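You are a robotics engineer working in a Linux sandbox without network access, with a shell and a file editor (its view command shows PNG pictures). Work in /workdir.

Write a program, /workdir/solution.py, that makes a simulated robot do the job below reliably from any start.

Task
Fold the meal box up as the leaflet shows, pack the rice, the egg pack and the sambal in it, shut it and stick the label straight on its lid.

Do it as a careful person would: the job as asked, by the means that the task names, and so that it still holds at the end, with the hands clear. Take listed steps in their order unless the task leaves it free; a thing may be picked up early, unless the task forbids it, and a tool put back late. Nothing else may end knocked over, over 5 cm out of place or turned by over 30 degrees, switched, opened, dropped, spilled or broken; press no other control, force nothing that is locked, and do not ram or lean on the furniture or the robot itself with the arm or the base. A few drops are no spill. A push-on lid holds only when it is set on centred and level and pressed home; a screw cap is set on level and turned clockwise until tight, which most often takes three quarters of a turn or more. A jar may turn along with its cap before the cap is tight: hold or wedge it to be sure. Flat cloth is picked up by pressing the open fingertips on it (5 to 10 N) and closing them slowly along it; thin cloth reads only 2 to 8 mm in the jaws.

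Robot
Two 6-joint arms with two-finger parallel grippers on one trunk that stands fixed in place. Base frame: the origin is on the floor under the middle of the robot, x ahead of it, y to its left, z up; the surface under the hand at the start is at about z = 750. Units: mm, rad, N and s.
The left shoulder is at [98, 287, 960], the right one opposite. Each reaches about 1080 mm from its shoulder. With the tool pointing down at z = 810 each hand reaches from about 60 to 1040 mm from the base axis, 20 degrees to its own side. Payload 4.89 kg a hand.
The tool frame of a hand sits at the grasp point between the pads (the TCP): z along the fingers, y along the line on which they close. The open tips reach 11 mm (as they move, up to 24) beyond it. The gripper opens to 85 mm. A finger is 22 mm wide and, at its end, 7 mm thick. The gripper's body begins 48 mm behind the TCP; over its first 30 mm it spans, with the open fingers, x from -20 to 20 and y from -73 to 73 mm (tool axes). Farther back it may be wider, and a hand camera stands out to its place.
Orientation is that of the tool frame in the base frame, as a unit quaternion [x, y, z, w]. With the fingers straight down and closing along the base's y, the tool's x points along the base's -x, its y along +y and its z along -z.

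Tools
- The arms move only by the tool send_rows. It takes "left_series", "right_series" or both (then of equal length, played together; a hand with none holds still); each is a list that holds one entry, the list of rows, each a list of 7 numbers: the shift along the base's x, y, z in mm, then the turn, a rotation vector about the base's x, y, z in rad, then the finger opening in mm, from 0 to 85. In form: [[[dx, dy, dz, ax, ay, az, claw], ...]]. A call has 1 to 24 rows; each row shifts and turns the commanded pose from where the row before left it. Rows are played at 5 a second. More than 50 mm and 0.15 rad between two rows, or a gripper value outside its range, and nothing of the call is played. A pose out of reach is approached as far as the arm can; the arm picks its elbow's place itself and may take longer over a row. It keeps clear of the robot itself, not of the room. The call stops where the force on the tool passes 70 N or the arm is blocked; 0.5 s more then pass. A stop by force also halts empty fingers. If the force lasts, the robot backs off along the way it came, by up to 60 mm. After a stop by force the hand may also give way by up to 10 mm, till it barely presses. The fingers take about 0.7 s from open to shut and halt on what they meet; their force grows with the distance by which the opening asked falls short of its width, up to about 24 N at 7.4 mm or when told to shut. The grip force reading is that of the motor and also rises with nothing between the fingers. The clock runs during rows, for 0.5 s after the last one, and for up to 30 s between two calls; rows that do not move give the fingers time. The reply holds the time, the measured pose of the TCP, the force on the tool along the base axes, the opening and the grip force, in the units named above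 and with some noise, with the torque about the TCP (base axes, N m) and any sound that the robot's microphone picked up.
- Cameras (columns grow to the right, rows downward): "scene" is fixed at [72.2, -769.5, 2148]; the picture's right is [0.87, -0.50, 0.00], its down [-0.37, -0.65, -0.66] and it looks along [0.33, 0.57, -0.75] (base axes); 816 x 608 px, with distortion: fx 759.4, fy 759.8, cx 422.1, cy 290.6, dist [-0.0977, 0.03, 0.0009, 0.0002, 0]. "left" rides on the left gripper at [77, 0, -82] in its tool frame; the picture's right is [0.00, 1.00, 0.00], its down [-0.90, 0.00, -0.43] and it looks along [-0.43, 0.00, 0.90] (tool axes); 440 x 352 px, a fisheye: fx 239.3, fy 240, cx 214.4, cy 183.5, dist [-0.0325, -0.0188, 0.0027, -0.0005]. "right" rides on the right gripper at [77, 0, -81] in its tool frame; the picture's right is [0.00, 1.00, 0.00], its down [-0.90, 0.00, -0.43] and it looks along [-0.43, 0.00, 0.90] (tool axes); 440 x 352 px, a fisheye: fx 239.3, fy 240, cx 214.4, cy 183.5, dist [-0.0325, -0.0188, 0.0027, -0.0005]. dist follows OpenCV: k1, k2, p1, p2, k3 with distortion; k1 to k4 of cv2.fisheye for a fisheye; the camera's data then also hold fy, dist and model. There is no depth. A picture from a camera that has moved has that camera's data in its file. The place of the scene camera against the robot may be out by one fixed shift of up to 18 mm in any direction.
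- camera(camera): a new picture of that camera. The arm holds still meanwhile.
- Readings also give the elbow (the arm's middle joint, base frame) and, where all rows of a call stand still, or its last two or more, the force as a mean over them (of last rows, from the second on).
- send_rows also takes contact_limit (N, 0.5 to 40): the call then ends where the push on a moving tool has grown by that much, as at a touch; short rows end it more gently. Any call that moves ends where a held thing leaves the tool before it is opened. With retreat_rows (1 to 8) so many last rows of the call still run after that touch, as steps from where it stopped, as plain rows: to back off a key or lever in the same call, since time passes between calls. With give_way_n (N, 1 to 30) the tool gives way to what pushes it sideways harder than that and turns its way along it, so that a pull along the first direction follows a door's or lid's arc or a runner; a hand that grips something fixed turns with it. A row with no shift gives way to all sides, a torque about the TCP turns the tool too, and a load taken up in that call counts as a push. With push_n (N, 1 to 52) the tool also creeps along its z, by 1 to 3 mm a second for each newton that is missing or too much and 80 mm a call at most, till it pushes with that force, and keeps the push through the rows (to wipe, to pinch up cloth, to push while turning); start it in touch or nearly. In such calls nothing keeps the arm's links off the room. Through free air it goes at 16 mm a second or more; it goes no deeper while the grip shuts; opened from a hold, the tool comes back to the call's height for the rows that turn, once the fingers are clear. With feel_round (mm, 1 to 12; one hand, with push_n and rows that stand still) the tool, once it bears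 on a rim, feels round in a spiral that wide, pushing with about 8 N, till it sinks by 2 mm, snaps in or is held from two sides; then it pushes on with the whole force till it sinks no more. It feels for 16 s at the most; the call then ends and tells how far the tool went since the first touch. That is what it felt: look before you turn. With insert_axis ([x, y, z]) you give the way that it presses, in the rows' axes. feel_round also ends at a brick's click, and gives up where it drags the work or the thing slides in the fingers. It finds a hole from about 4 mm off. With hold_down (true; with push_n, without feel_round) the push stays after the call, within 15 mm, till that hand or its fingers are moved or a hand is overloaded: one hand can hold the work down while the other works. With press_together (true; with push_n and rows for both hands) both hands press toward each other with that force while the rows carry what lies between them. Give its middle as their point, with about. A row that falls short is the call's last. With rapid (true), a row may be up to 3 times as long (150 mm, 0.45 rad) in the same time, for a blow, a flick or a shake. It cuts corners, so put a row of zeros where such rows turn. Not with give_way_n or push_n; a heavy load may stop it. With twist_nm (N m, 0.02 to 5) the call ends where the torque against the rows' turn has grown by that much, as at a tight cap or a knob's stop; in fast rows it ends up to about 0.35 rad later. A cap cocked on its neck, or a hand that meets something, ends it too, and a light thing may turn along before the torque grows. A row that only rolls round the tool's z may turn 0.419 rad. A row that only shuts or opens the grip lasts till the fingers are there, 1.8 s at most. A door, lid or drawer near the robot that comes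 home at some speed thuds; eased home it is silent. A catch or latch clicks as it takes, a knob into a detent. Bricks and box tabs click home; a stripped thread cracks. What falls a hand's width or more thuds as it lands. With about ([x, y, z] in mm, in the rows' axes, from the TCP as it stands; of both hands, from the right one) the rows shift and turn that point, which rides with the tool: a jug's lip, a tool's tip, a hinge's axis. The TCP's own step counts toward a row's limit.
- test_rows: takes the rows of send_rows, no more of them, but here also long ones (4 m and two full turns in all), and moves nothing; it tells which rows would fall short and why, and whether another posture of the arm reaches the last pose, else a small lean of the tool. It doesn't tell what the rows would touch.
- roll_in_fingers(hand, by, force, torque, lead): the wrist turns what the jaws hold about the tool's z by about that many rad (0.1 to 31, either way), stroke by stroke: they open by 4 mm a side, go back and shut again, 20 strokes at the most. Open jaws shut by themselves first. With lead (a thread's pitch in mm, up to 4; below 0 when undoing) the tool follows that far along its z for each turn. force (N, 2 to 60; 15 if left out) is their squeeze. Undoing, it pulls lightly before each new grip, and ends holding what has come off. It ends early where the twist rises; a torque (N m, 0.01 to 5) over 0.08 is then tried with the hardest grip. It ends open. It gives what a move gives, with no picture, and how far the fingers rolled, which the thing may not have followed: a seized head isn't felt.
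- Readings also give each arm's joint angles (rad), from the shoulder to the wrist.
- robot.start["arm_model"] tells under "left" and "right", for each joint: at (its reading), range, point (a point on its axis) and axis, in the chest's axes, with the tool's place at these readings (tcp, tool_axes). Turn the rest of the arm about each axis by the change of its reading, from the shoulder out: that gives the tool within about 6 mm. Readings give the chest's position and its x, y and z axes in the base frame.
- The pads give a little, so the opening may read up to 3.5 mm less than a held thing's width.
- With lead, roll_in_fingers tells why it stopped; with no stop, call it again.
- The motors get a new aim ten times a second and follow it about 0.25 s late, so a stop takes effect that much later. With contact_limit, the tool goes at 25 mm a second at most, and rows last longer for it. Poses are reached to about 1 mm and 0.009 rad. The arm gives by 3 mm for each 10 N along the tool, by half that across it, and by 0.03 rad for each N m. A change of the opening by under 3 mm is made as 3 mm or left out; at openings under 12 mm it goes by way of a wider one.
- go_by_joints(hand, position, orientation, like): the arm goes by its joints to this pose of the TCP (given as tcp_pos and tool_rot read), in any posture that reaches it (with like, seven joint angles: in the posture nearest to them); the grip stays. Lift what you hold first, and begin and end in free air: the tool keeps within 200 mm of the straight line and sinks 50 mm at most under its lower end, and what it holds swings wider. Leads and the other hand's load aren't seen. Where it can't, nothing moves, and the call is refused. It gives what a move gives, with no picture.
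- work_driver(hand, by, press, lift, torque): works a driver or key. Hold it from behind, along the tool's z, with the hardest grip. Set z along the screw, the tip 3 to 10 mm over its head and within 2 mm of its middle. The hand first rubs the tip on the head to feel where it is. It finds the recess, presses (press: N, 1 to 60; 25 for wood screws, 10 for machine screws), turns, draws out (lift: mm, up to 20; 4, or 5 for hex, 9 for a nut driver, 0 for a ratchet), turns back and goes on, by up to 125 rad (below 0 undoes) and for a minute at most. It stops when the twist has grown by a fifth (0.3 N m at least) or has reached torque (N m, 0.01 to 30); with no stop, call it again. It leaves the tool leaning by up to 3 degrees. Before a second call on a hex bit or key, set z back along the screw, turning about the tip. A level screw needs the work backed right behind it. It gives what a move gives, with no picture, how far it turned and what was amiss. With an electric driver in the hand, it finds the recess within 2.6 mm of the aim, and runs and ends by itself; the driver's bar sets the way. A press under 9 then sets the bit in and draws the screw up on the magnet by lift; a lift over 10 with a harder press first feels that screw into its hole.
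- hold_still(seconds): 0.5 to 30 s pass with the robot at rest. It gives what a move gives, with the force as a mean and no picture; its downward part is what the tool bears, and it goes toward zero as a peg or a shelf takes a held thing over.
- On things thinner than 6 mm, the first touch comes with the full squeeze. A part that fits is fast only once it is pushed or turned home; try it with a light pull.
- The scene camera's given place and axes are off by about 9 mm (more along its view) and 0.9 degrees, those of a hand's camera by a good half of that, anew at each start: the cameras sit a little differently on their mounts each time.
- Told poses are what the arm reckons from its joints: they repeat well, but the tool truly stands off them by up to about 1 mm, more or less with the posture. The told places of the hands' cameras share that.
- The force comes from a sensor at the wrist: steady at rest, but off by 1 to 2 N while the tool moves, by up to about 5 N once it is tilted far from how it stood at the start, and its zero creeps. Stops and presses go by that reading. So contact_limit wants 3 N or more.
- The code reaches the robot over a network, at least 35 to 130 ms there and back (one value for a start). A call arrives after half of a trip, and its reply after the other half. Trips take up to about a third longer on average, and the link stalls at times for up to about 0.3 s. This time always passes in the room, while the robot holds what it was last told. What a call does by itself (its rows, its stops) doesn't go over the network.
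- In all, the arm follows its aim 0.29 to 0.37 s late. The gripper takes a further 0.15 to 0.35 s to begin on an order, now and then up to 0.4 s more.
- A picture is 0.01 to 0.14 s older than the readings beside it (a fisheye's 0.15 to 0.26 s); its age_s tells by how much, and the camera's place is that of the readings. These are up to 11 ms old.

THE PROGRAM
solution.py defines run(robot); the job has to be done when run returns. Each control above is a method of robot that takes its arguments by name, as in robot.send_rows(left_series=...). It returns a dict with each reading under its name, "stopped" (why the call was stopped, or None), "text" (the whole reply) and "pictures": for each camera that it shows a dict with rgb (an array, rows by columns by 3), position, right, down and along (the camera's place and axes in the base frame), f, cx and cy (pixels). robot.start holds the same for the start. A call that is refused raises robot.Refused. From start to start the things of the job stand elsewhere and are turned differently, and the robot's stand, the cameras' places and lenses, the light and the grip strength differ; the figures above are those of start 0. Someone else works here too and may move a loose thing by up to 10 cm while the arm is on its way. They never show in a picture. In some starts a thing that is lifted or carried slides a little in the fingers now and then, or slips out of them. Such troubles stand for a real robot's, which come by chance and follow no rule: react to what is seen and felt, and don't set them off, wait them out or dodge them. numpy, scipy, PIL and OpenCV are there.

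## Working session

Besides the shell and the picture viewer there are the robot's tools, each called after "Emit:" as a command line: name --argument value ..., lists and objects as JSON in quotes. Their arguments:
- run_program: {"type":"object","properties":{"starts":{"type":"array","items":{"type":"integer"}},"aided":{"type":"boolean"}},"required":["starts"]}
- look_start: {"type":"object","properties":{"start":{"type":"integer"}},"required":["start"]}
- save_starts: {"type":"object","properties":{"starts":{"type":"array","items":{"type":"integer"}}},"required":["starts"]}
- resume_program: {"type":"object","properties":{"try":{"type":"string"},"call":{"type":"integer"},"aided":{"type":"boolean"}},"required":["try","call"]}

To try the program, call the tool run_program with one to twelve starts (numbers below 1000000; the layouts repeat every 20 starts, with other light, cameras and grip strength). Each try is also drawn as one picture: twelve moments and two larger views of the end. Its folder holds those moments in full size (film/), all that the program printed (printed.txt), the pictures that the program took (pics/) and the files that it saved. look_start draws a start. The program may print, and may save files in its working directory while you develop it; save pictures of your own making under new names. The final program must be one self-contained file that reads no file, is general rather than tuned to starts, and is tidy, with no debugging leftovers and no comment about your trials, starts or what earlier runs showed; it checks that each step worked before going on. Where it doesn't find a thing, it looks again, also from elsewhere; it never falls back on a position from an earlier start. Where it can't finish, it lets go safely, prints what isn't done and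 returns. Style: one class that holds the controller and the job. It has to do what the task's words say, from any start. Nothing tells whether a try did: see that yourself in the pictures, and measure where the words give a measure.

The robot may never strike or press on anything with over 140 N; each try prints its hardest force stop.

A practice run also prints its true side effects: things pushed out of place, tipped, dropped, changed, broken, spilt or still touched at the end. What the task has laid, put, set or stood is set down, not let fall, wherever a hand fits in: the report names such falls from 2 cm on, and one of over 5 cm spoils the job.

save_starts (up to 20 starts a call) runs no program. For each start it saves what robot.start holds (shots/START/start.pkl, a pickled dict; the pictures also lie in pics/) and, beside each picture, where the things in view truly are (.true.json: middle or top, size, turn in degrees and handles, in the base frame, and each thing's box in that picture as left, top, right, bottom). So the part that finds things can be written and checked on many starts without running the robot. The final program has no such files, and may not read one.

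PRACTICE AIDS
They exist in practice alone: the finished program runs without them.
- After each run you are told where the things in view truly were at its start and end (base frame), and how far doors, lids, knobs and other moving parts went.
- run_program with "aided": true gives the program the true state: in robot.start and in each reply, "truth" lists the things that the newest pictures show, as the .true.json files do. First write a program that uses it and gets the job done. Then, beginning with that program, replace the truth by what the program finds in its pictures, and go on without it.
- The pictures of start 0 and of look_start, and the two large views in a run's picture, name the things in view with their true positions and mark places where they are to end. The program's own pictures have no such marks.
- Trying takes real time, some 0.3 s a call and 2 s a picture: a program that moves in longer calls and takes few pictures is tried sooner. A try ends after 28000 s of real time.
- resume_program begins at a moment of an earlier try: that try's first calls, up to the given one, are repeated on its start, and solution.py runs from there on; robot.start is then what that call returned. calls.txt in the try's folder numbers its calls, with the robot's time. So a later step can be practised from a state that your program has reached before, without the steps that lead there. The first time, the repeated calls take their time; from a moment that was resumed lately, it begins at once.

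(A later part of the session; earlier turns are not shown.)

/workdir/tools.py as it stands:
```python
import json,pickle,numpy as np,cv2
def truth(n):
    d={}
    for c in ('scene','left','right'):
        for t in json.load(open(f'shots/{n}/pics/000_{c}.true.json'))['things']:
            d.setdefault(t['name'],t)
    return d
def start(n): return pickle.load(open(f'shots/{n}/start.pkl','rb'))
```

View /workdir/v/scenes0.png

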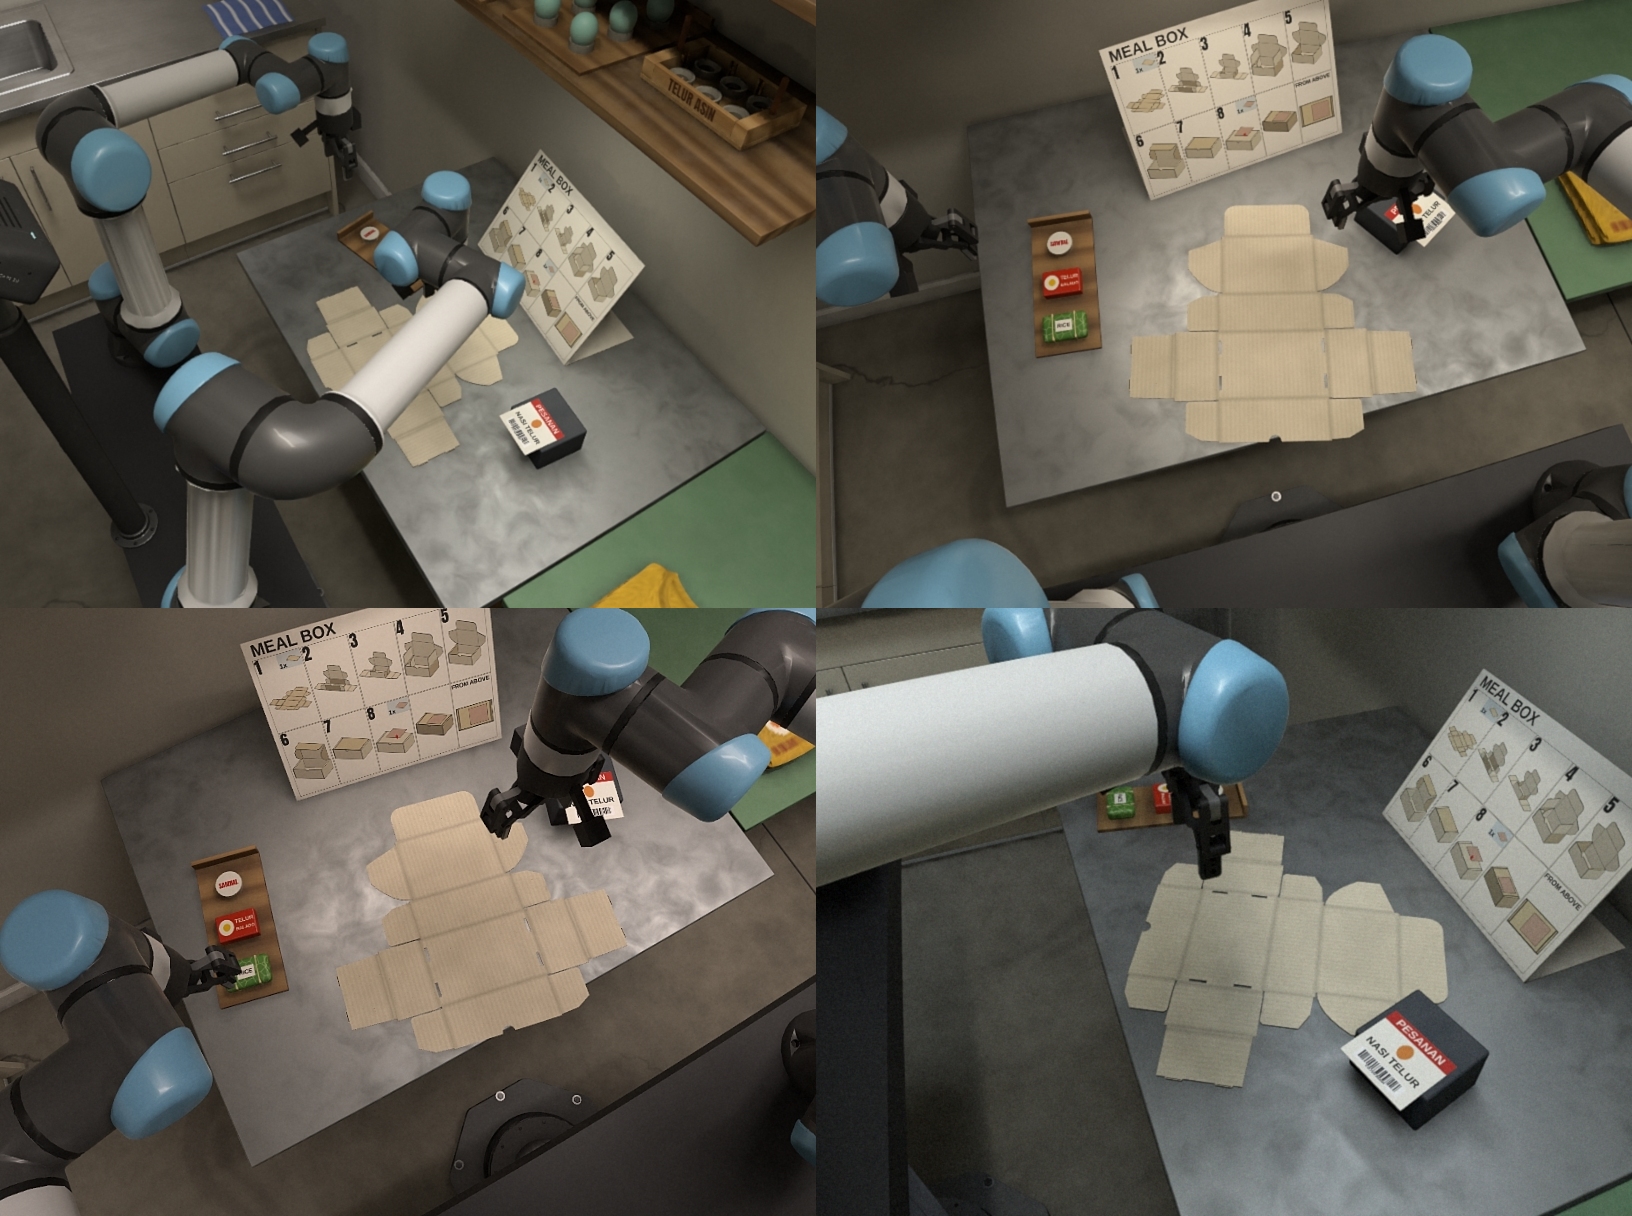

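```bash
cd /workdir; python3 -c "
import cv2,numpy as np
ims=[cv2.resize(cv2.imread(f'shots/{n}/pics/000_scene.png'),(490,365),interpolation=cv2.INTER_AREA) for n in range(4,20)]
cv2.imwrite('v/a.png',np.vstack([np.hstack(ims[i:i+4]) for i in range(0,16,4)]))
"
```

```text
(no output)
```

View /workdir/v/a.png

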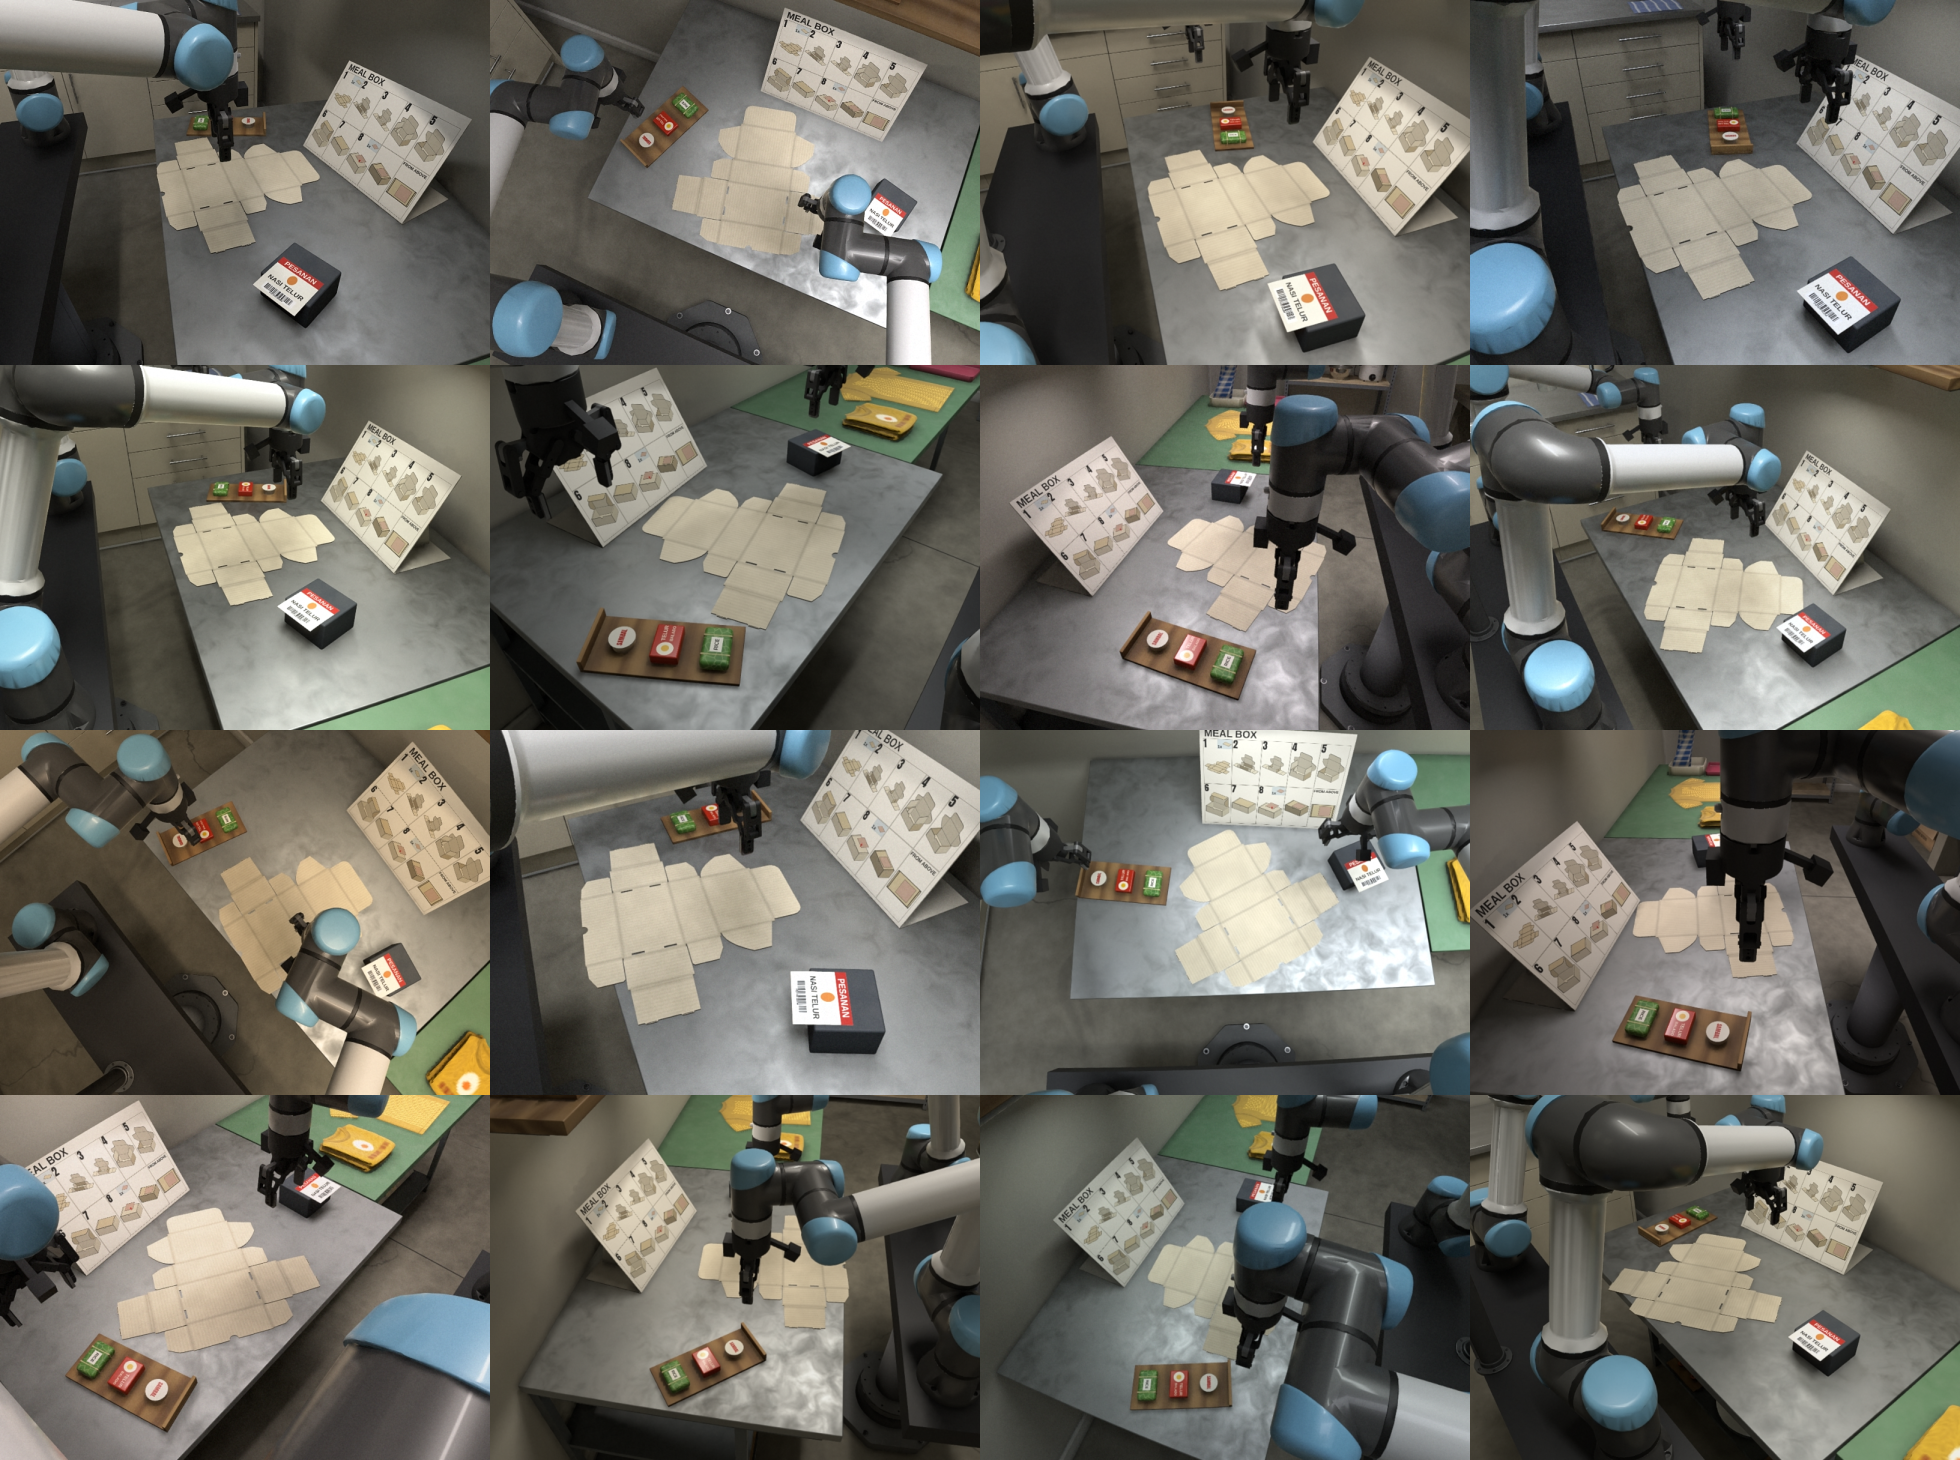

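```bash
cd /workdir; cat > solution.py <<'E'
import numpy as np, os, sys, json
from scipy.spatial.transform import Rotation as Rot
DOWN=Rot.from_quat([0,1,0,0]).as_matrix()
def Rz(a): return Rot.from_euler('z',a,degrees=True).as_matrix()
def Ry(a): return Rot.from_euler('y',a,degrees=True).as_matrix()
def Rx(a): return Rot.from_euler('x',a,degrees=True).as_matrix()
class J:
    def __init__(s,r):
        s.r=r; s.last=r.start
    def go(s,h,p,R,g=85):
        p0=np.array(s.last[h+'_tcp_pos']); R0=Rot.from_quat(s.last[h+'_tool_rot'])
        d=np.array(p)-p0; w=(Rot.from_matrix(R)*R0.inv()).as_rotvec()
        n=int(max(1,np.ceil(np.linalg.norm(d)/45),np.ceil(np.linalg.norm(w)/0.14)))
        rows=[list(d/n)+list(w/n)+[g]]*n
        for i in range(0,n,24):
            s.last=s.r.send_rows(**{h+'_series':[rows[i:i+24]]})
        print(s.last['text']); print(list(s.last['pictures']))
def run(robot):
    print(os.getcwd(), os.path.exists('/workdir/tools.py'), os.listdir('.'), sys.version, os.cpu_count())
    print([m for m in dir(robot)])
    j=J(robot)
    for t in robot.start['truth']: print(t)
    j.go('right',[720,-100,1080],Ry(-30)@DOWN)
    robot.camera(camera='right')
    for y in (110,30,-50,-130):
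      for x,z in ((850,1010),(800,900)):
        j.go('right',[x,y,z],Ry(-30)@DOWN)
        robot.hold_still(seconds=0.5)
        robot.camera(camera='right')
    j.go('right',[620,119,1000],Ry(25)@DOWN)
    robot.hold_still(seconds=0.5)
    r=robot.camera(camera='right')
    for t in r['truth']: print(t)
    j.go('right',[560,-400,1050],DOWN)
    robot.camera(camera='scene')
E
```

```text
(no output)
```

Emit:
run_program --starts '[0]' --aided true

```text
start 0: the program ran to its end; ended at 30 s after 31 calls; force stops 0; side effects: none; picture: runs/002_start0/film.png
truly, at the start (base frame, mm): meal box middle [505.0, 119.0, 751.0], turned -92.0 degrees; rice middle [712.0, 333.0, 768.0], turned 15.0 degrees; meal box inside top [509.0, 119.0, 753.0], turned -92.0 degrees; egg pack middle [690.0, 415.0, 768.0], turned 15.0 degrees; sambal middle [670.0, 493.0, 767.0], turned 15.0 degrees; label middle [673.0, -202.0, 825.0], turned -94.0 degrees; meal box right back ear middle [596.0, -6.0, 751.0], turned to 0.0 degrees (shut 90.0, open 0.0); meal box right outer wall middle [500.0, -16.0, 751.0], turned to -0.0 degrees (shut 90.0, open 0.0); meal box right wall top middle [499.0, -56.0, 751.0], turned to 0.0 degrees (shut 90.0, open 0.0); meal box right inner wall middle [498.0, -95.0, 751.0], turned to 0.0 degrees (shut 90.0, open 0.0); meal board middle [689.0, 420.0, 765.0], turned 15.0 degrees; meal box right lid wing middle [693.0, -2.0, 751.0], turned to 0.0 degrees (shut 90.0, open 0.0); meal box left inner wall middle [512.0, 333.0, 751.0], turned to 0.0 degrees (shut 90.0, open 0.0); meal box back wall middle [602.0, 116.0, 751.0], turned to -0.0 degrees (shut 90.0, open 0.0); meal box right front ear middle [405.0, 0.0, 751.0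], turned to -0.0 degrees (shut 90.0, open 0.0); meal box left wall top middle [511.0, 294.0, 751.0], turned to 0.0 degrees (shut 90.0, open 0.0)
truly, at the end (base frame, mm): meal box middle [505.0, 119.0, 751.0], turned -92.0 degrees; rice middle [712.0, 333.0, 768.0], turned 15.0 degrees; meal box inside top [509.0, 119.0, 753.0], turned -92.0 degrees; egg pack middle [690.0, 415.0, 768.0], turned 15.0 degrees; sambal middle [670.0, 493.0, 767.0], turned 15.0 degrees; label middle [673.0, -202.0, 825.0], turned -94.0 degrees; meal board middle [689.0, 420.0, 765.0], turned 15.0 degrees; meal box left inner wall middle [512.0, 333.0, 751.0], turned to 0.0 degrees (shut 90.0, open 0.0); label feeder middle [710.0, -204.0, 787.0], turned -94.0 degrees; folded yellow t-shirt middle [642.0, -630.0, 781.0], turned -89.0 degrees; meal box left wall top middle [511.0, 294.0, 751.0], turned to 0.0 degrees (shut 90.0, open 0.0); folded yellow t-shirt middle [645.0, -626.0, 760.0], turned -91.0 degrees; meal box left outer wall middle [509.0, 254.0, 751.0], turned to -0.0 degrees (shut 90.0, open 0.0); meal box left back ear middle [605.0, 238.0, 751.0], turned to 0.0 degrees (shut 90.0, open 0.0); meal box left lid wing middle [701.0, 227.0, 751.0], turned to 0.0 degrees (shut 90.0, open 0.0); meal box left front ear middle [413.0, 244.0, 751.0], turned to -0.0 degrees (shut 90.0, open 0.0)
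truly, parts that move: meal box right back ear turns from 90 (shut) to 0 (open) degrees: 0 at the start, 0 to 0 on the way, 0 at the end; meal box right outer wall turns from 90 (shut) to 0 (open) degrees: -0 at the start, -0 to -0 on the way, -0 at the end; meal box right wall top turns from 90 (shut) to 0 (open) degrees: 0 at the start, 0 to 0 on the way, 0 at the end; meal box right inner wall turns from 90 (shut) to 0 (open) degrees: 0 at the start, 0 to 0 on the way, 0 at the end; meal box right lid wing turns from 90 (shut) to 0 (open) degrees: 0 at the start, 0 to 0 on the way, 0 at the end; meal box left inner wall turns from 90 (shut) to 0 (open) degrees: 0 at the start, 0 to 0 on the way, 0 at the end; meal box back wall turns from 90 (shut) to 0 (open) degrees: -0 at the start, -0 to -0 on the way, -0 at the end; meal box right front ear turns from 90 (shut) to 0 (open) degrees: -0 at the start, -0 to -0 on the way, -0 at the end
0, 114.0, 751.0], 'now': -0.0, 'shut_open': [90.0, 0.0]}
{'name': 'meal box left back ear', 'centre': [605.0, 238.0, 751.0], 'handles': [[601.0, 259.0, 751.0]], 'moves': 'turns', 'axis': [1.0, -0.03, 0.0], 'pivot': [606.0, 210.0, 751.0], 'now': 0.0, 'shut_open': [90.0, 0.0]}
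{'name': 'meal box right back ear', 'centre': [596.0, -6.0, 751.0], 'handles': [[592.0, -28.0, 751.0]], 'moves': 'turns', 'axis': [-1.0, 0.03, 0.0], 'pivot': [599.0, 21.0, 751.0], 'now': 0.0, 'shut_open': [90.0, 0.0]}
{'name': 'meal box left lid wing', 'centre': [701.0, 227.0, 751.0], 'handles': [[714.0, 255.0, 751.0]], 'moves': 'turns', 'axis': [1.0, -0.03, 0.0], 'pivot': [698.0, 199.0, 751.0], 'now': 0.0, 'shut_open': [90.0, 0.0]}
{'name': 'meal box right lid wing', 'centre': [693.0, -2.0, 751.0], 'handles': [[704.0, -31.0, 751.0]], 'moves': 'turns', 'axis': [-1.0, 0.03, 0.0], 'pivot': [693.0, 26.0, 751.0], 'now': 0.0, 'shut_open': [90.0, 0.0]}
{'name': 'meal box tuck flap', 'centre': [789.0, 109.0, 751.0], 'handles': [[814.0, 109.0, 751.0]], 'moves': 'turns', 'axis': [-0.03, -1.0, 0.0], 'pivot': [756.0, 111.0, 751.0], 'now': -0.0, 'shut_open': [90.0, 0.0]}
{'name': 'meal box left outer wall', 'centre': [509.0, 254.0, 751.0], 'moves': 'turns', 'axis': [1.0, -0.03, 0.0], 'pivot': [508.0, 217.0, 751.0], 'now': -0.0, 'shut_open': [90.0, 0.0]}
{'name': 'meal box right outer wall', 'centre': [500.0, -16.0, 751.0], 'moves': 'turns', 'axis': [-1.0, 0.03, 0.0], 'pivot': [502.0, 21.0, 751.0], 'now': -0.0, 'shut_open': [90.0, 0.0]}
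{'name': 'meal box left wall top', 'centre': [511.0, 294.0, 751.0], 'moves': 'turns', 'axis': [1.0, -0.03, 0.0], 'pivot': [511.0, 290.0, 751.0], 'now': 0.0, 'shut_open': [90.0, 0.0]}
clock: 29.6
left_tcp_pos: [574.7, 429.0, 1089.1]
left_tool_rot: [0.0, 1.0, 0.0, 0.0]
left_force: [0.3, -0.2, 0.5]
left_wrist_torque: [0.05, 0.04, 0.01]
left_gripper_width: 85.1
left_gripper_force: 0.0
left_joint angles: [-0.281, 0.021, 0.0, 1.688, 1.709, 1.571, -0.281]
left_elbow: [70.1, 415.9, 1385.1]
right_tcp_pos: [559.5, -399.7, 1049.6]
right_tool_rot: [0.002, 1.0, 0.003, -0.005]
right_force: [-0.1, -0.1, -0.2]
right_wrist_torque: [-0.01, 0.0, -0.01]
right_gripper_width: 85.1
right_gripper_force: 0.1
right_joint angles: [-0.232, 0.007, 0.0, 1.803, 1.799, 1.567, -0.23]
right_elbow: [64.0, -414.2, 1385.2]
right joints allow a turn about the tool's z of: [3.142, -2.793]
chest position: [-0.1, -0.0, 960.0]
chest axes: [[1.0, -0.0001, 0.0], [0.0001, 1.0, 0.0001], [0.0, -0.0001, 1.0]]
[]
```

```bash
cd /workdir; ls -R runs/002_start0 | head -80; head -c 1800 runs/002_start0/printed.txt; echo; cat runs/002_start0/calls.txt | cut -c1-200 | head; grep "'name'" runs/002_start0/printed.txt | tail -16
```

```text
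runs/002_start0:
calls.txt
film
film.png
pics
printed.txt
solution.py

runs/002_start0/film:
00_0s.png
01_6s.png
02_6s.png
03_11s.png
04_17s.png
05_17s.png
06_22s.png
07_22s.png
08_30s.png
09_30s.png
10_30s.png
11_30s.png

runs/002_start0/pics:
000_left.json
000_left.png
000_right.json
000_right.png
000_scene.json
000_scene.png
002_right.json
002_right.png
005_right.json
005_right.png
009_right.json
009_right.png
012_right.json
012_right.png
016_right.json
016_right.png
019_right.json
019_right.png
023_right.json
023_right.png
026_right.json
026_right.png
030_right.json
030_right.png
033_right.json
033_right.png
036_scene.json
036_scene.png
/workdir/runs/002_start0 True ['.link', 'solution.py', 'printed.txt', 'pics'] 3.13.15 (main, Aug  5 2026, 12:25:43) [GCC 15.3.0] 2
['Refused', '__class__', '__delattr__', '__dict__', '__dir__', '__doc__', '__eq__', '__firstlineno__', '__format__', '__ge__', '__getattr__', '__getattribute__', '__getstate__', '__gt__', '__hash__', '__init__', '__init_subclass__', '__le__', '__lt__', '__module__', '__ne__', '__new__', '__reduce__', '__reduce_ex__', '__repr__', '__setattr__', '__sizeof__', '__static_attributes__', '__str__', '__subclasshook__', '__weakref__', '_answer', '_n', 'start']
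{'name': 'meal box', 'centre': [505.0, 119.0, 751.0], 'size': [196.0, 121.0, 3.0], 'yaw': -92.0, 'tilt': 0, 'foot_top_z': [750.0, 753.0]}
{'name': 'rice', 'centre': [712.0, 333.0, 768.0], 'size': [80.0, 50.0, 20.0], 'yaw': 15.0, 'tilt': 0, 'foot_top_z': [758.0, 778.0]}
{'name': 'meal box inside', 'top': [509.0, 119.0, 753.0], 'size': [152.0, 94.0], 'yaw': -92.0}
{'name': 'egg pack', 'centre': [690.0, 415.0, 768.0], 'size': [70.0, 48.0, 21.0], 'yaw': 15.0, 'tilt': 0, 'foot_top_z': [758.0, 779.0]}
{'name': 'sambal', 'centre': [670.0, 493.0, 767.0], 'size': [47.0, 47.0, 19.0], 'yaw': 15.0, 'tilt': 0, 'foot_top_z': [758.0, 777.0]}
{'name': 'label', 'centre': [673.0, -202.0, 825.0], 'size': [100.0, 92.0, 0.0], 'yaw': -94.0, 'tilt': 0, 'foot_top_z': [824.0, 826.0]}
{'name': 'meal box right back ear', 'centre': [596.0, -6.0, 751.0], 'handles': [[592.0, -28.0, 751.0]], 'moves': 'turns', 'axis': [-1.0, 0.03, 0.0], 'pivot': [599.0, 21.0, 751.0], 'now': 0.0, 'shut_open': [90.0, 0.0]}
{'name': 'meal box right outer wall', 'centre': [500.0, -16.0, 751.0], 'moves': 'turns', 'axis': [-1.0, 0.03, 0.0], 'pivot': [502.0, 21.0, 751.0], 'now': -0.0, 'shut_open': [90.0, 0.0]}
{'name': 'meal box right wall top', 'c
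1 1.8 s send_rows
2 1.8 s camera
3 3.8 s send_rows
4 4.8 s hold_still
5 4.9 s camera
6 6.4 s send_rows
7 7.4 s hold_still
8 7.5 s camera
9 9.0 s send_rows
10 10.1 s hold_still
{'name': 'meal box', 'centre': [505.0, 119.0, 751.0], 'size': [196.0, 121.0, 3.0], 'yaw': -92.0, 'tilt': 0, 'foot_top_z': [750.0, 753.0]}
{'name': 'rice', 'centre': [712.0, 333.0, 768.0], 'size': [80.0, 50.0, 20.0], 'yaw': 15.0, 'tilt': 0, 'foot_top_z': [758.0, 778.0]}
{'name': 'meal box inside', 'top': [509.0, 119.0, 753.0], 'size': [152.0, 94.0], 'yaw': -92.0}
{'name': 'egg pack', 'centre': [690.0, 415.0, 768.0], 'size': [70.0, 48.0, 21.0], 'yaw': 15.0, 'tilt': 0, 'foot_top_z': [758.0, 779.0]}
{'name': 'sambal', 'centre': [670.0, 493.0, 767.0], 'size': [47.0, 47.0, 19.0], 'yaw': 15.0, 'tilt': 0, 'foot_top_z': [758.0, 777.0]}
{'name': 'label', 'centre': [673.0, -202.0, 825.0], 'size': [100.0, 92.0, 0.0], 'yaw': -94.0, 'tilt': 0, 'foot_top_z': [824.0, 826.0]}
{'name': 'meal box back wall', 'centre': [602.0, 116.0, 751.0], 'moves': 'turns', 'axis': [-0.03, -1.0, 0.0], 'pivot': [565.0, 117.0, 751.0], 'now': -0.0, 'shut_open': [90.0, 0.0]}
{'name': 'meal box lid', 'centre': [697.0, 112.0, 751.0], 'moves': 'turns', 'axis': [-0.03, -1.0, 0.0], 'pivot': [638.0, 114.0, 751.0], 'now': -0.0, 'shut_open': [90.0, 0.0]}
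{'name': 'meal box left back ear', 'centre': [605.0, 238.0, 751.0], 'handles': [[601.0, 259.0, 751.0]], 'moves': 'turns', 'axis': [1.0, -0.03, 0.0], 'pivot': [606.0, 210.0, 751.0], 'now': 0.0, 'shut_open': [90.0, 0.0]}
{'name': 'meal box right back ear', 'centre': [596.0, -6.0, 751.0], 'handles': [[592.0, -28.0, 751.0]], 'moves': 'turns', 'axis': [-1.0, 0.03, 0.0], 'pivot': [599.0, 21.0, 751.0], 'now': 0.0, 'shut_open': [90.0, 0.0]}
{'name': 'meal box left lid wing', 'centre': [701.0, 227.0, 751.0], 'handles': [[714.0, 255.0, 751.0]], 'moves': 'turns', 'axis': [1.0, -0.03, 0.0], 'pivot': [698.0, 199.0, 751.0], 'now': 0.0, 'shut_open': [90.0, 0.0]}
{'name': 'meal box right lid wing', 'centre': [693.0, -2.0, 751.0], 'handles': [[704.0, -31.0, 751.0]], 'moves': 'turns', 'axis': [-1.0, 0.03, 0.0], 'pivot': [693.0, 26.0, 751.0], 'now': 0.0, 'shut_open': [90.0, 0.0]}
{'name': 'meal box tuck flap', 'centre': [789.0, 109.0, 751.0], 'handles': [[814.0, 109.0, 751.0]], 'moves': 'turns', 'axis': [-0.03, -1.0, 0.0], 'pivot': [756.0, 111.0, 751.0], 'now': -0.0, 'shut_open': [90.0, 0.0]}
{'name': 'meal box left outer wall', 'centre': [509.0, 254.0, 751.0], 'moves': 'turns', 'axis': [1.0, -0.03, 0.0], 'pivot': [508.0, 217.0, 751.0], 'now': -0.0, 'shut_open': [90.0, 0.0]}
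{'name': 'meal box right outer wall', 'centre': [500.0, -16.0, 751.0], 'moves': 'turns', 'axis': [-1.0, 0.03, 0.0], 'pivot': [502.0, 21.0, 751.0], 'now': -0.0, 'shut_open': [90.0, 0.0]}
{'name': 'meal box left wall top', 'centre': [511.0, 294.0, 751.0], 'moves': 'turns', 'axis': [1.0, -0.03, 0.0], 'pivot': [511.0, 290.0, 751.0], 'now': 0.0, 'shut_open': [90.0, 0.0]}
```

```bash
cd /workdir; python3 -c "
import cv2,numpy as np,glob
fs=sorted(glob.glob('runs/002_start0/pics/*_right.png'))[1:]
ims=[cv2.rotate(cv2.imread(f),cv2.ROTATE_180) for f in fs]
ims+=[ims[0]*0]*(12-len(ims))
cv2.imwrite('v/a.png',np.vstack([np.hstack(ims[i:i+4]) for i in range(0,12,4)]))
"
```

```text
(no output)
```

View /workdir/v/a.png

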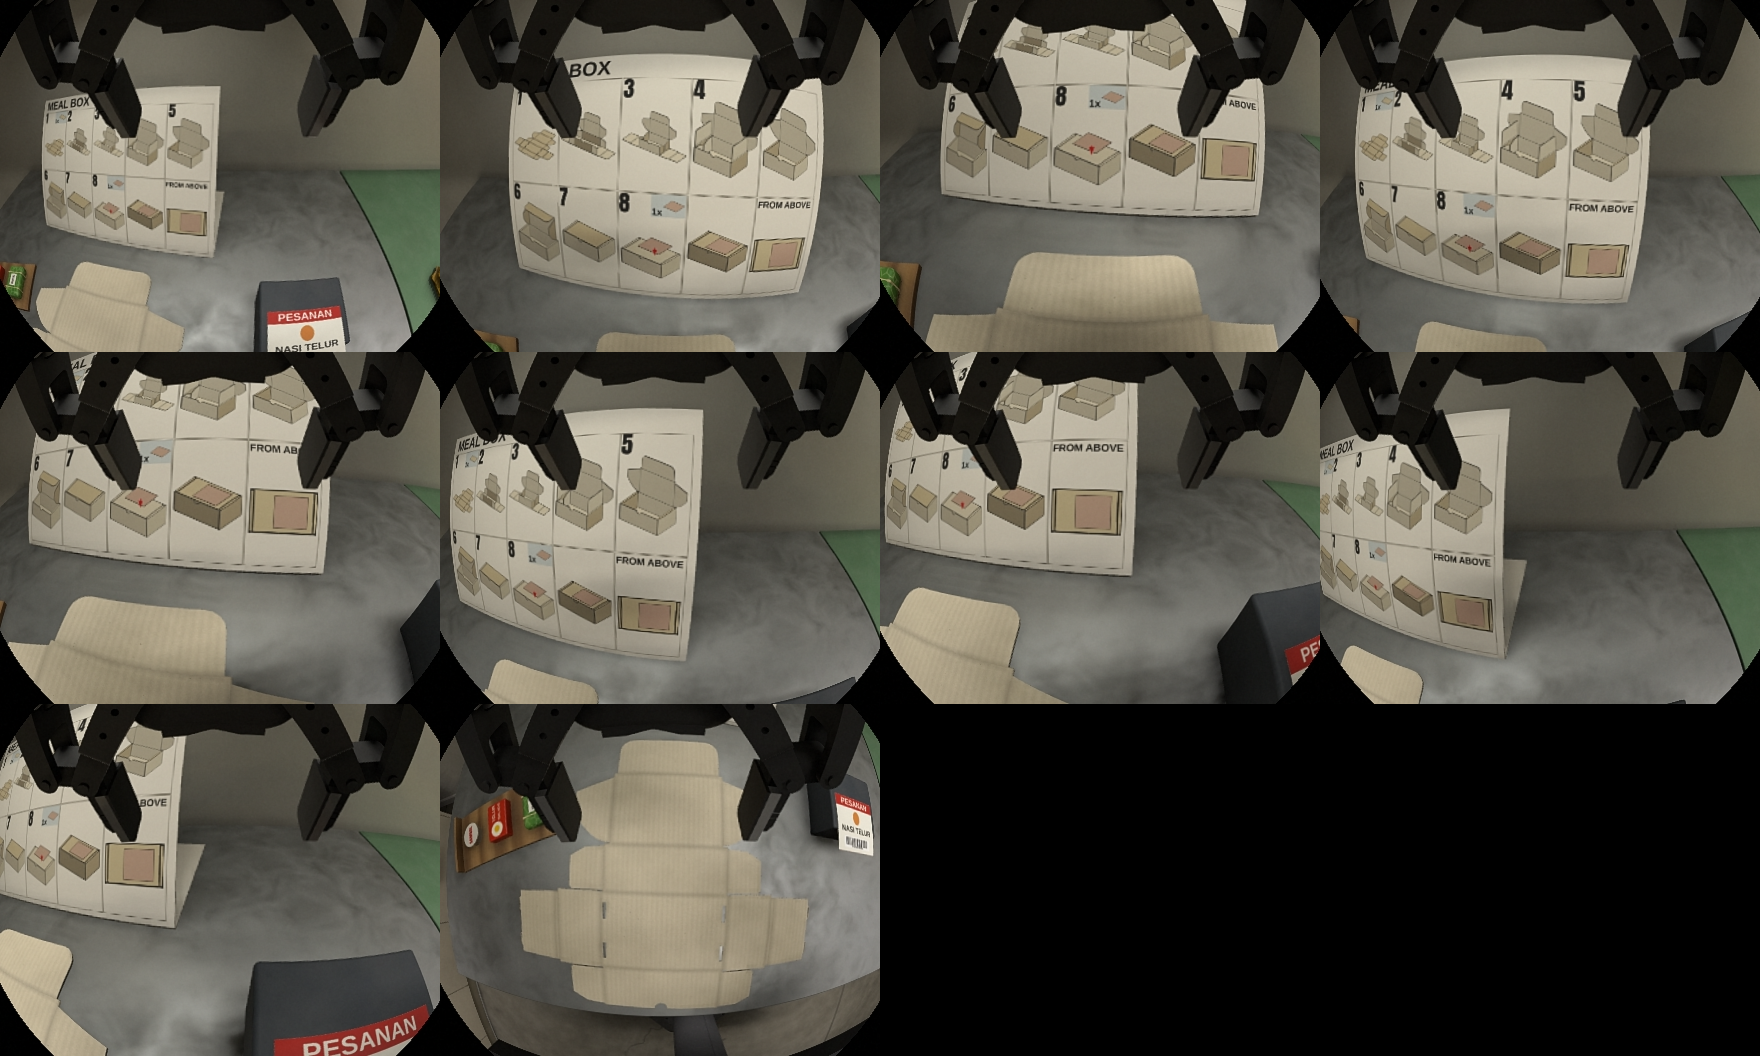

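```bash
cd /workdir; cat >> tools.py <<'E'
def project(cam,P):
    P=np.asarray(P,float); d=P-np.array(cam['position'])
    x=d@np.array(cam['right']); y=d@np.array(cam['down']); z=d@np.array(cam['along'])
    k=cam['dist']
    if cam['model']=='fisheye':
        r=np.hypot(x,y)+1e-9; t=np.arctan2(r,z)
        td=t*(1+k[0]*t**2+k[1]*t**4+k[2]*t**6+k[3]*t**8)
        u=td*x/r; v=td*y/r
    else:
        a=x/z;b=y/z;r2=a*a+b*b
        g=1+k[0]*r2+k[1]*r2**2+k[4]*r2**3
        u=a*g+2*k[2]*a*b+k[3]*(r2+2*a*a); v=b*g+k[2]*(r2+2*b*b)+2*k[3]*a*b
    return np.stack([cam['f']*u+cam['cx'],cam['fy']*v+cam['cy']],-1)
def load(f):
    c=json.load(open(f.replace('.png','.json'))); c['bgr']=cv2.imread(f); return c
def rect(cam,o,ex,ey,w,h,s=1.0,img=None):
    u,v=np.meshgrid(np.arange(int(w*s))/s,np.arange(int(h*s))/s)
    P=np.array(o,float)+u[...,None]*np.array(ex)+v[...,None]*np.array(ey)
    m=project(cam,P).astype(np.float32)
    return cv2.remap(cam['bgr'] if img is None else img,m[...,0],m[...,1],cv2.INTER_CUBIC)
def grid(ims,n):
    ims=list(ims); ims+=[ims[0]*0]*(-len(ims)%n)
    return np.vstack([np.hstack(ims[i:i+n]) for i in range(0,len(ims),n)])
E
python3 -c "
from tools import *
ims=[]
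for n in range(20):
    c=load(f'shots/{n}/pics/000_scene.png')
    ex=np.array([0,-1,0]); ey=np.array([-0.45,0,-0.893])
    im=rect(c,[1010,380,1000],ex,ey,760,330,0.62)
    cv2.putText(im,str(n),(5,20),0,0.7,(0,255,255),2)
    ims.append(im)
cv2.imwrite('v/a.png',grid(ims,4))
"
cat > solution.py <<'E'
import numpy as np, os, sys, json
from scipy.spatial.transform import Rotation as Rot
DOWN=Rot.from_quat([0,1,0,0]).as_matrix()
def Rz(a): return Rot.from_euler('z',a,degrees=True).as_matrix()
def Ry(a): return Rot.from_euler('y',a,degrees=True).as_matrix()
def Rx(a): return Rot.from_euler('x',a,degrees=True).as_matrix()
class J:
    def __init__(s,r):
        s.r=r; s.last=r.start
    def go(s,h,p,R,g=85):
        p0=np.array(s.last[h+'_tcp_pos']); R0=Rot.from_quat(s.last[h+'_tool_rot'])
        d=np.array(p)-p0; w=(Rot.from_matrix(R)*R0.inv()).as_rotvec()
        n=int(max(1,np.ceil(np.linalg.norm(d)/45),np.ceil(np.linalg.norm(w)/0.14)))
        rows=[list(d/n)+list(w/n)+[g]]*n
        for i in range(0,n,24):
            s.last=s.r.send_rows(**{h+'_series':[rows[i:i+24]]})
def run(robot):
    j=J(robot)
    j.go('left',[560,600,1080],DOWN)
    j.go('right',[720,0,1080],Ry(-30)@DOWN)
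    for x,z,ys in ((925,965,(-50,30,110,190,270)),(875,850,(270,190,110,30,-50))):
      for y in ys:
        j.go('right',[x,y,z],Ry(-30)@DOWN)
        robot.hold_still(seconds=0.5)
        robot.camera(camera='right')
    j.go('right',[620,119,1000],Ry(25)@DOWN)
    for p in ([600,-20,850],[600,119,850],[600,260,850],[740,119,850],[500,119,850]):
        j.go('right',p,Ry(25)@DOWN)
        robot.hold_still(seconds=0.5)
        r=robot.camera(camera='right')
    j.go('right',[420,-120,900],Ry(-30)@DOWN)
    j.go('right',[570,-200,830],Ry(-55)@DOWN)
    robot.hold_still(seconds=0.5)
    r=robot.camera(camera='right')
    j.go('right',[500,-200,950],DOWN)
    j.go('right',[500,-30,820],Rz(-60)@Ry(-40)@DOWN)
    robot.hold_still(seconds=0.5)
    r=robot.camera(camera='right')
    j.go('right',[560,-400,1050],DOWN)
    robot.camera(camera='scene')
E
```

```text
(no output)
```

View /workdir/v/a.png

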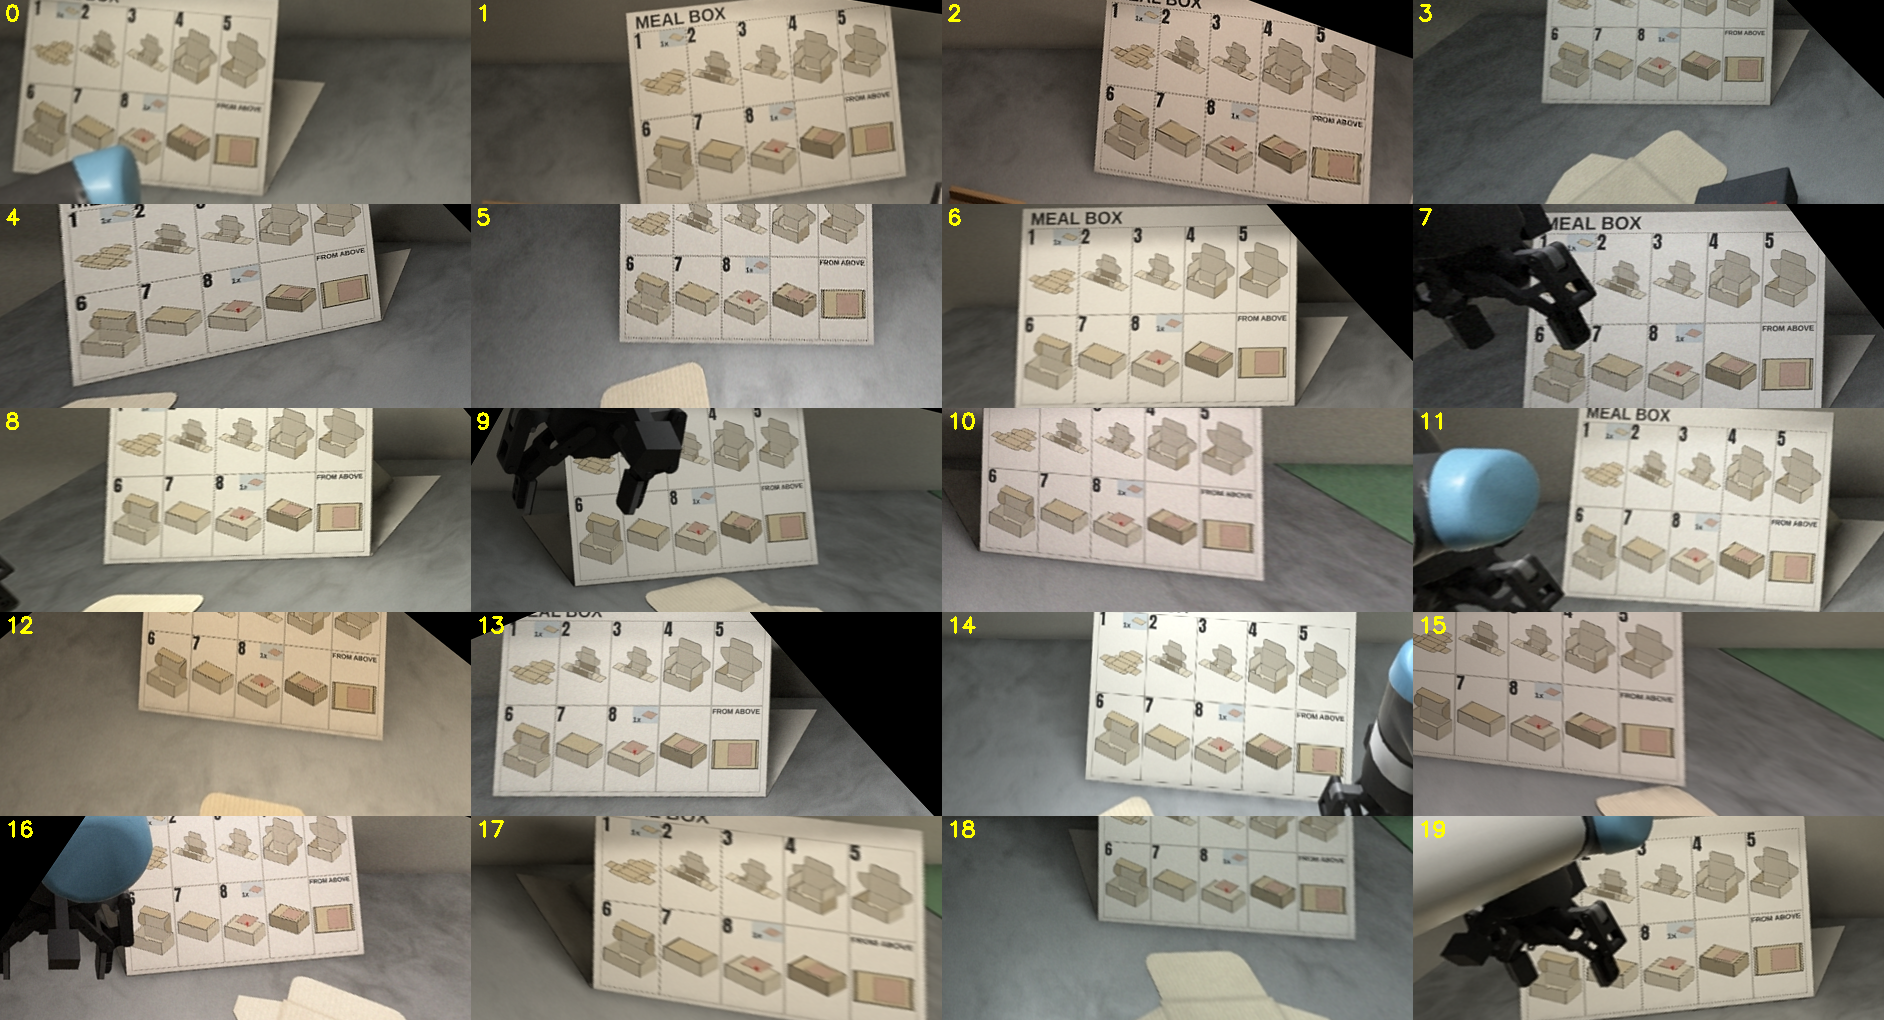

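Emit:
run_program --starts '[0]' --aided true

```text
start 0: the program ran to its end; ended at 56 s after 58 calls; force stops 0; side effects: none; picture: runs/003_start0/film.png
truly, at the start (base frame, mm): meal box middle [505.0, 119.0, 751.0], turned -92.0 degrees; rice middle [712.0, 333.0, 768.0], turned 15.0 degrees; meal box inside top [509.0, 119.0, 753.0], turned -92.0 degrees; egg pack middle [690.0, 415.0, 768.0], turned 15.0 degrees; sambal middle [670.0, 493.0, 767.0], turned 15.0 degrees; label middle [673.0, -202.0, 825.0], turned -94.0 degrees; meal box right back ear middle [596.0, -6.0, 751.0], turned to 0.0 degrees (shut 90.0, open 0.0); meal box right outer wall middle [500.0, -16.0, 751.0], turned to -0.0 degrees (shut 90.0, open 0.0); meal box right wall top middle [499.0, -56.0, 751.0], turned to 0.0 degrees (shut 90.0, open 0.0); meal box right inner wall middle [498.0, -95.0, 751.0], turned to 0.0 degrees (shut 90.0, open 0.0); meal board middle [689.0, 420.0, 765.0], turned 15.0 degrees; meal box right lid wing middle [693.0, -2.0, 751.0], turned to 0.0 degrees (shut 90.0, open 0.0); meal box left inner wall middle [512.0, 333.0, 751.0], turned to 0.0 degrees (shut 90.0, open 0.0); meal box back wall middle [602.0, 116.0, 751.0], turned to -0.0 degrees (shut 90.0, open 0.0); meal box right front ear middle [405.0, 0.0, 751.0], turned to -0.0 degrees (shut 90.0, open 0.0); meal box left wall top middle [511.0, 294.0, 751.0], turned to 0.0 degrees (shut 90.0, open 0.0)
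truly, at the end (base frame, mm): meal box middle [505.0, 119.0, 751.0], turned -92.0 degrees; rice middle [712.0, 333.0, 768.0], turned 15.0 degrees; meal box inside top [509.0, 119.0, 753.0], turned -92.0 degrees; egg pack middle [690.0, 415.0, 768.0], turned 15.0 degrees; sambal middle [670.0, 493.0, 767.0], turned 15.0 degrees; label middle [673.0, -202.0, 825.0], turned -94.0 degrees; label feeder middle [710.0, -204.0, 787.0], turned -94.0 degrees; folded yellow t-shirt middle [642.0, -630.0, 781.0], turned -89.0 degrees; folded yellow t-shirt middle [645.0, -626.0, 760.0], turned -91.0 degrees; meal board middle [689.0, 420.0, 765.0], turned 15.0 degrees; meal box left inner wall middle [512.0, 333.0, 751.0], turned to 0.0 degrees (shut 90.0, open 0.0); meal box right inner wall middle [498.0, -95.0, 751.0], turned to 0.0 degrees (shut 90.0, open 0.0)
truly, parts that move: meal box right back ear turns from 90 (shut) to 0 (open) degrees: 0 at the start, 0 to 0 on the way, 0 at the end; meal box right outer wall turns from 90 (shut) to 0 (open) degrees: -0 at the start, -0 to -0 on the way, -0 at the end; meal box right wall top turns from 90 (shut) to 0 (open) degrees: 0 at the start, 0 to 0 on the way, 0 at the end; meal box right inner wall turns from 90 (shut) to 0 (open) degrees: 0 at the start, 0 to 0 on the way, 0 at the end; meal box right lid wing turns from 90 (shut) to 0 (open) degrees: 0 at the start, 0 to 0 on the way, 0 at the end; meal box left inner wall turns from 90 (shut) to 0 (open) degrees: 0 at the start, 0 to 0 on the way, 0 at the end; meal box back wall turns from 90 (shut) to 0 (open) degrees: -0 at the start, -0 to -0 on the way, -0 at the end; meal box right front ear turns from 90 (shut) to 0 (open) degrees: -0 at the start, -0 to -0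 on the way, -0 at the end
```

```bash
cd /workdir; python3 -c "
from tools import *
import glob
fs=sorted(glob.glob('runs/003_start0/pics/*_right.png'))[1:]
print(fs)
ims=[cv2.resize(cv2.rotate(cv2.imread(f),cv2.ROTATE_180)[90:320,110:340],None,fx=1.7,fy=1.7,interpolation=cv2.INTER_CUBIC) for f in fs[:10]]
cv2.imwrite('v/a.png',grid(ims[:5][::-1]+ims[5:],5))
ims=[cv2.rotate(cv2.imread(f),cv2.ROTATE_180) for f in fs[10:]]
cv2.imwrite('v/b.png',grid(ims,4))
"
```

```text
['runs/003_start0/pics/006_right.png', 'runs/003_start0/pics/009_right.png', 'runs/003_start0/pics/013_right.png', 'runs/003_start0/pics/016_right.png', 'runs/003_start0/pics/019_right.png', 'runs/003_start0/pics/023_right.png', 'runs/003_start0/pics/026_right.png', 'runs/003_start0/pics/030_right.png', 'runs/003_start0/pics/033_right.png', 'runs/003_start0/pics/036_right.png', 'runs/003_start0/pics/041_right.png', 'runs/003_start0/pics/045_right.png', 'runs/003_start0/pics/048_right.png', 'runs/003_start0/pics/051_right.png', 'runs/003_start0/pics/055_right.png', 'runs/003_start0/pics/060_right.png', 'runs/003_start0/pics/065_right.png']
```

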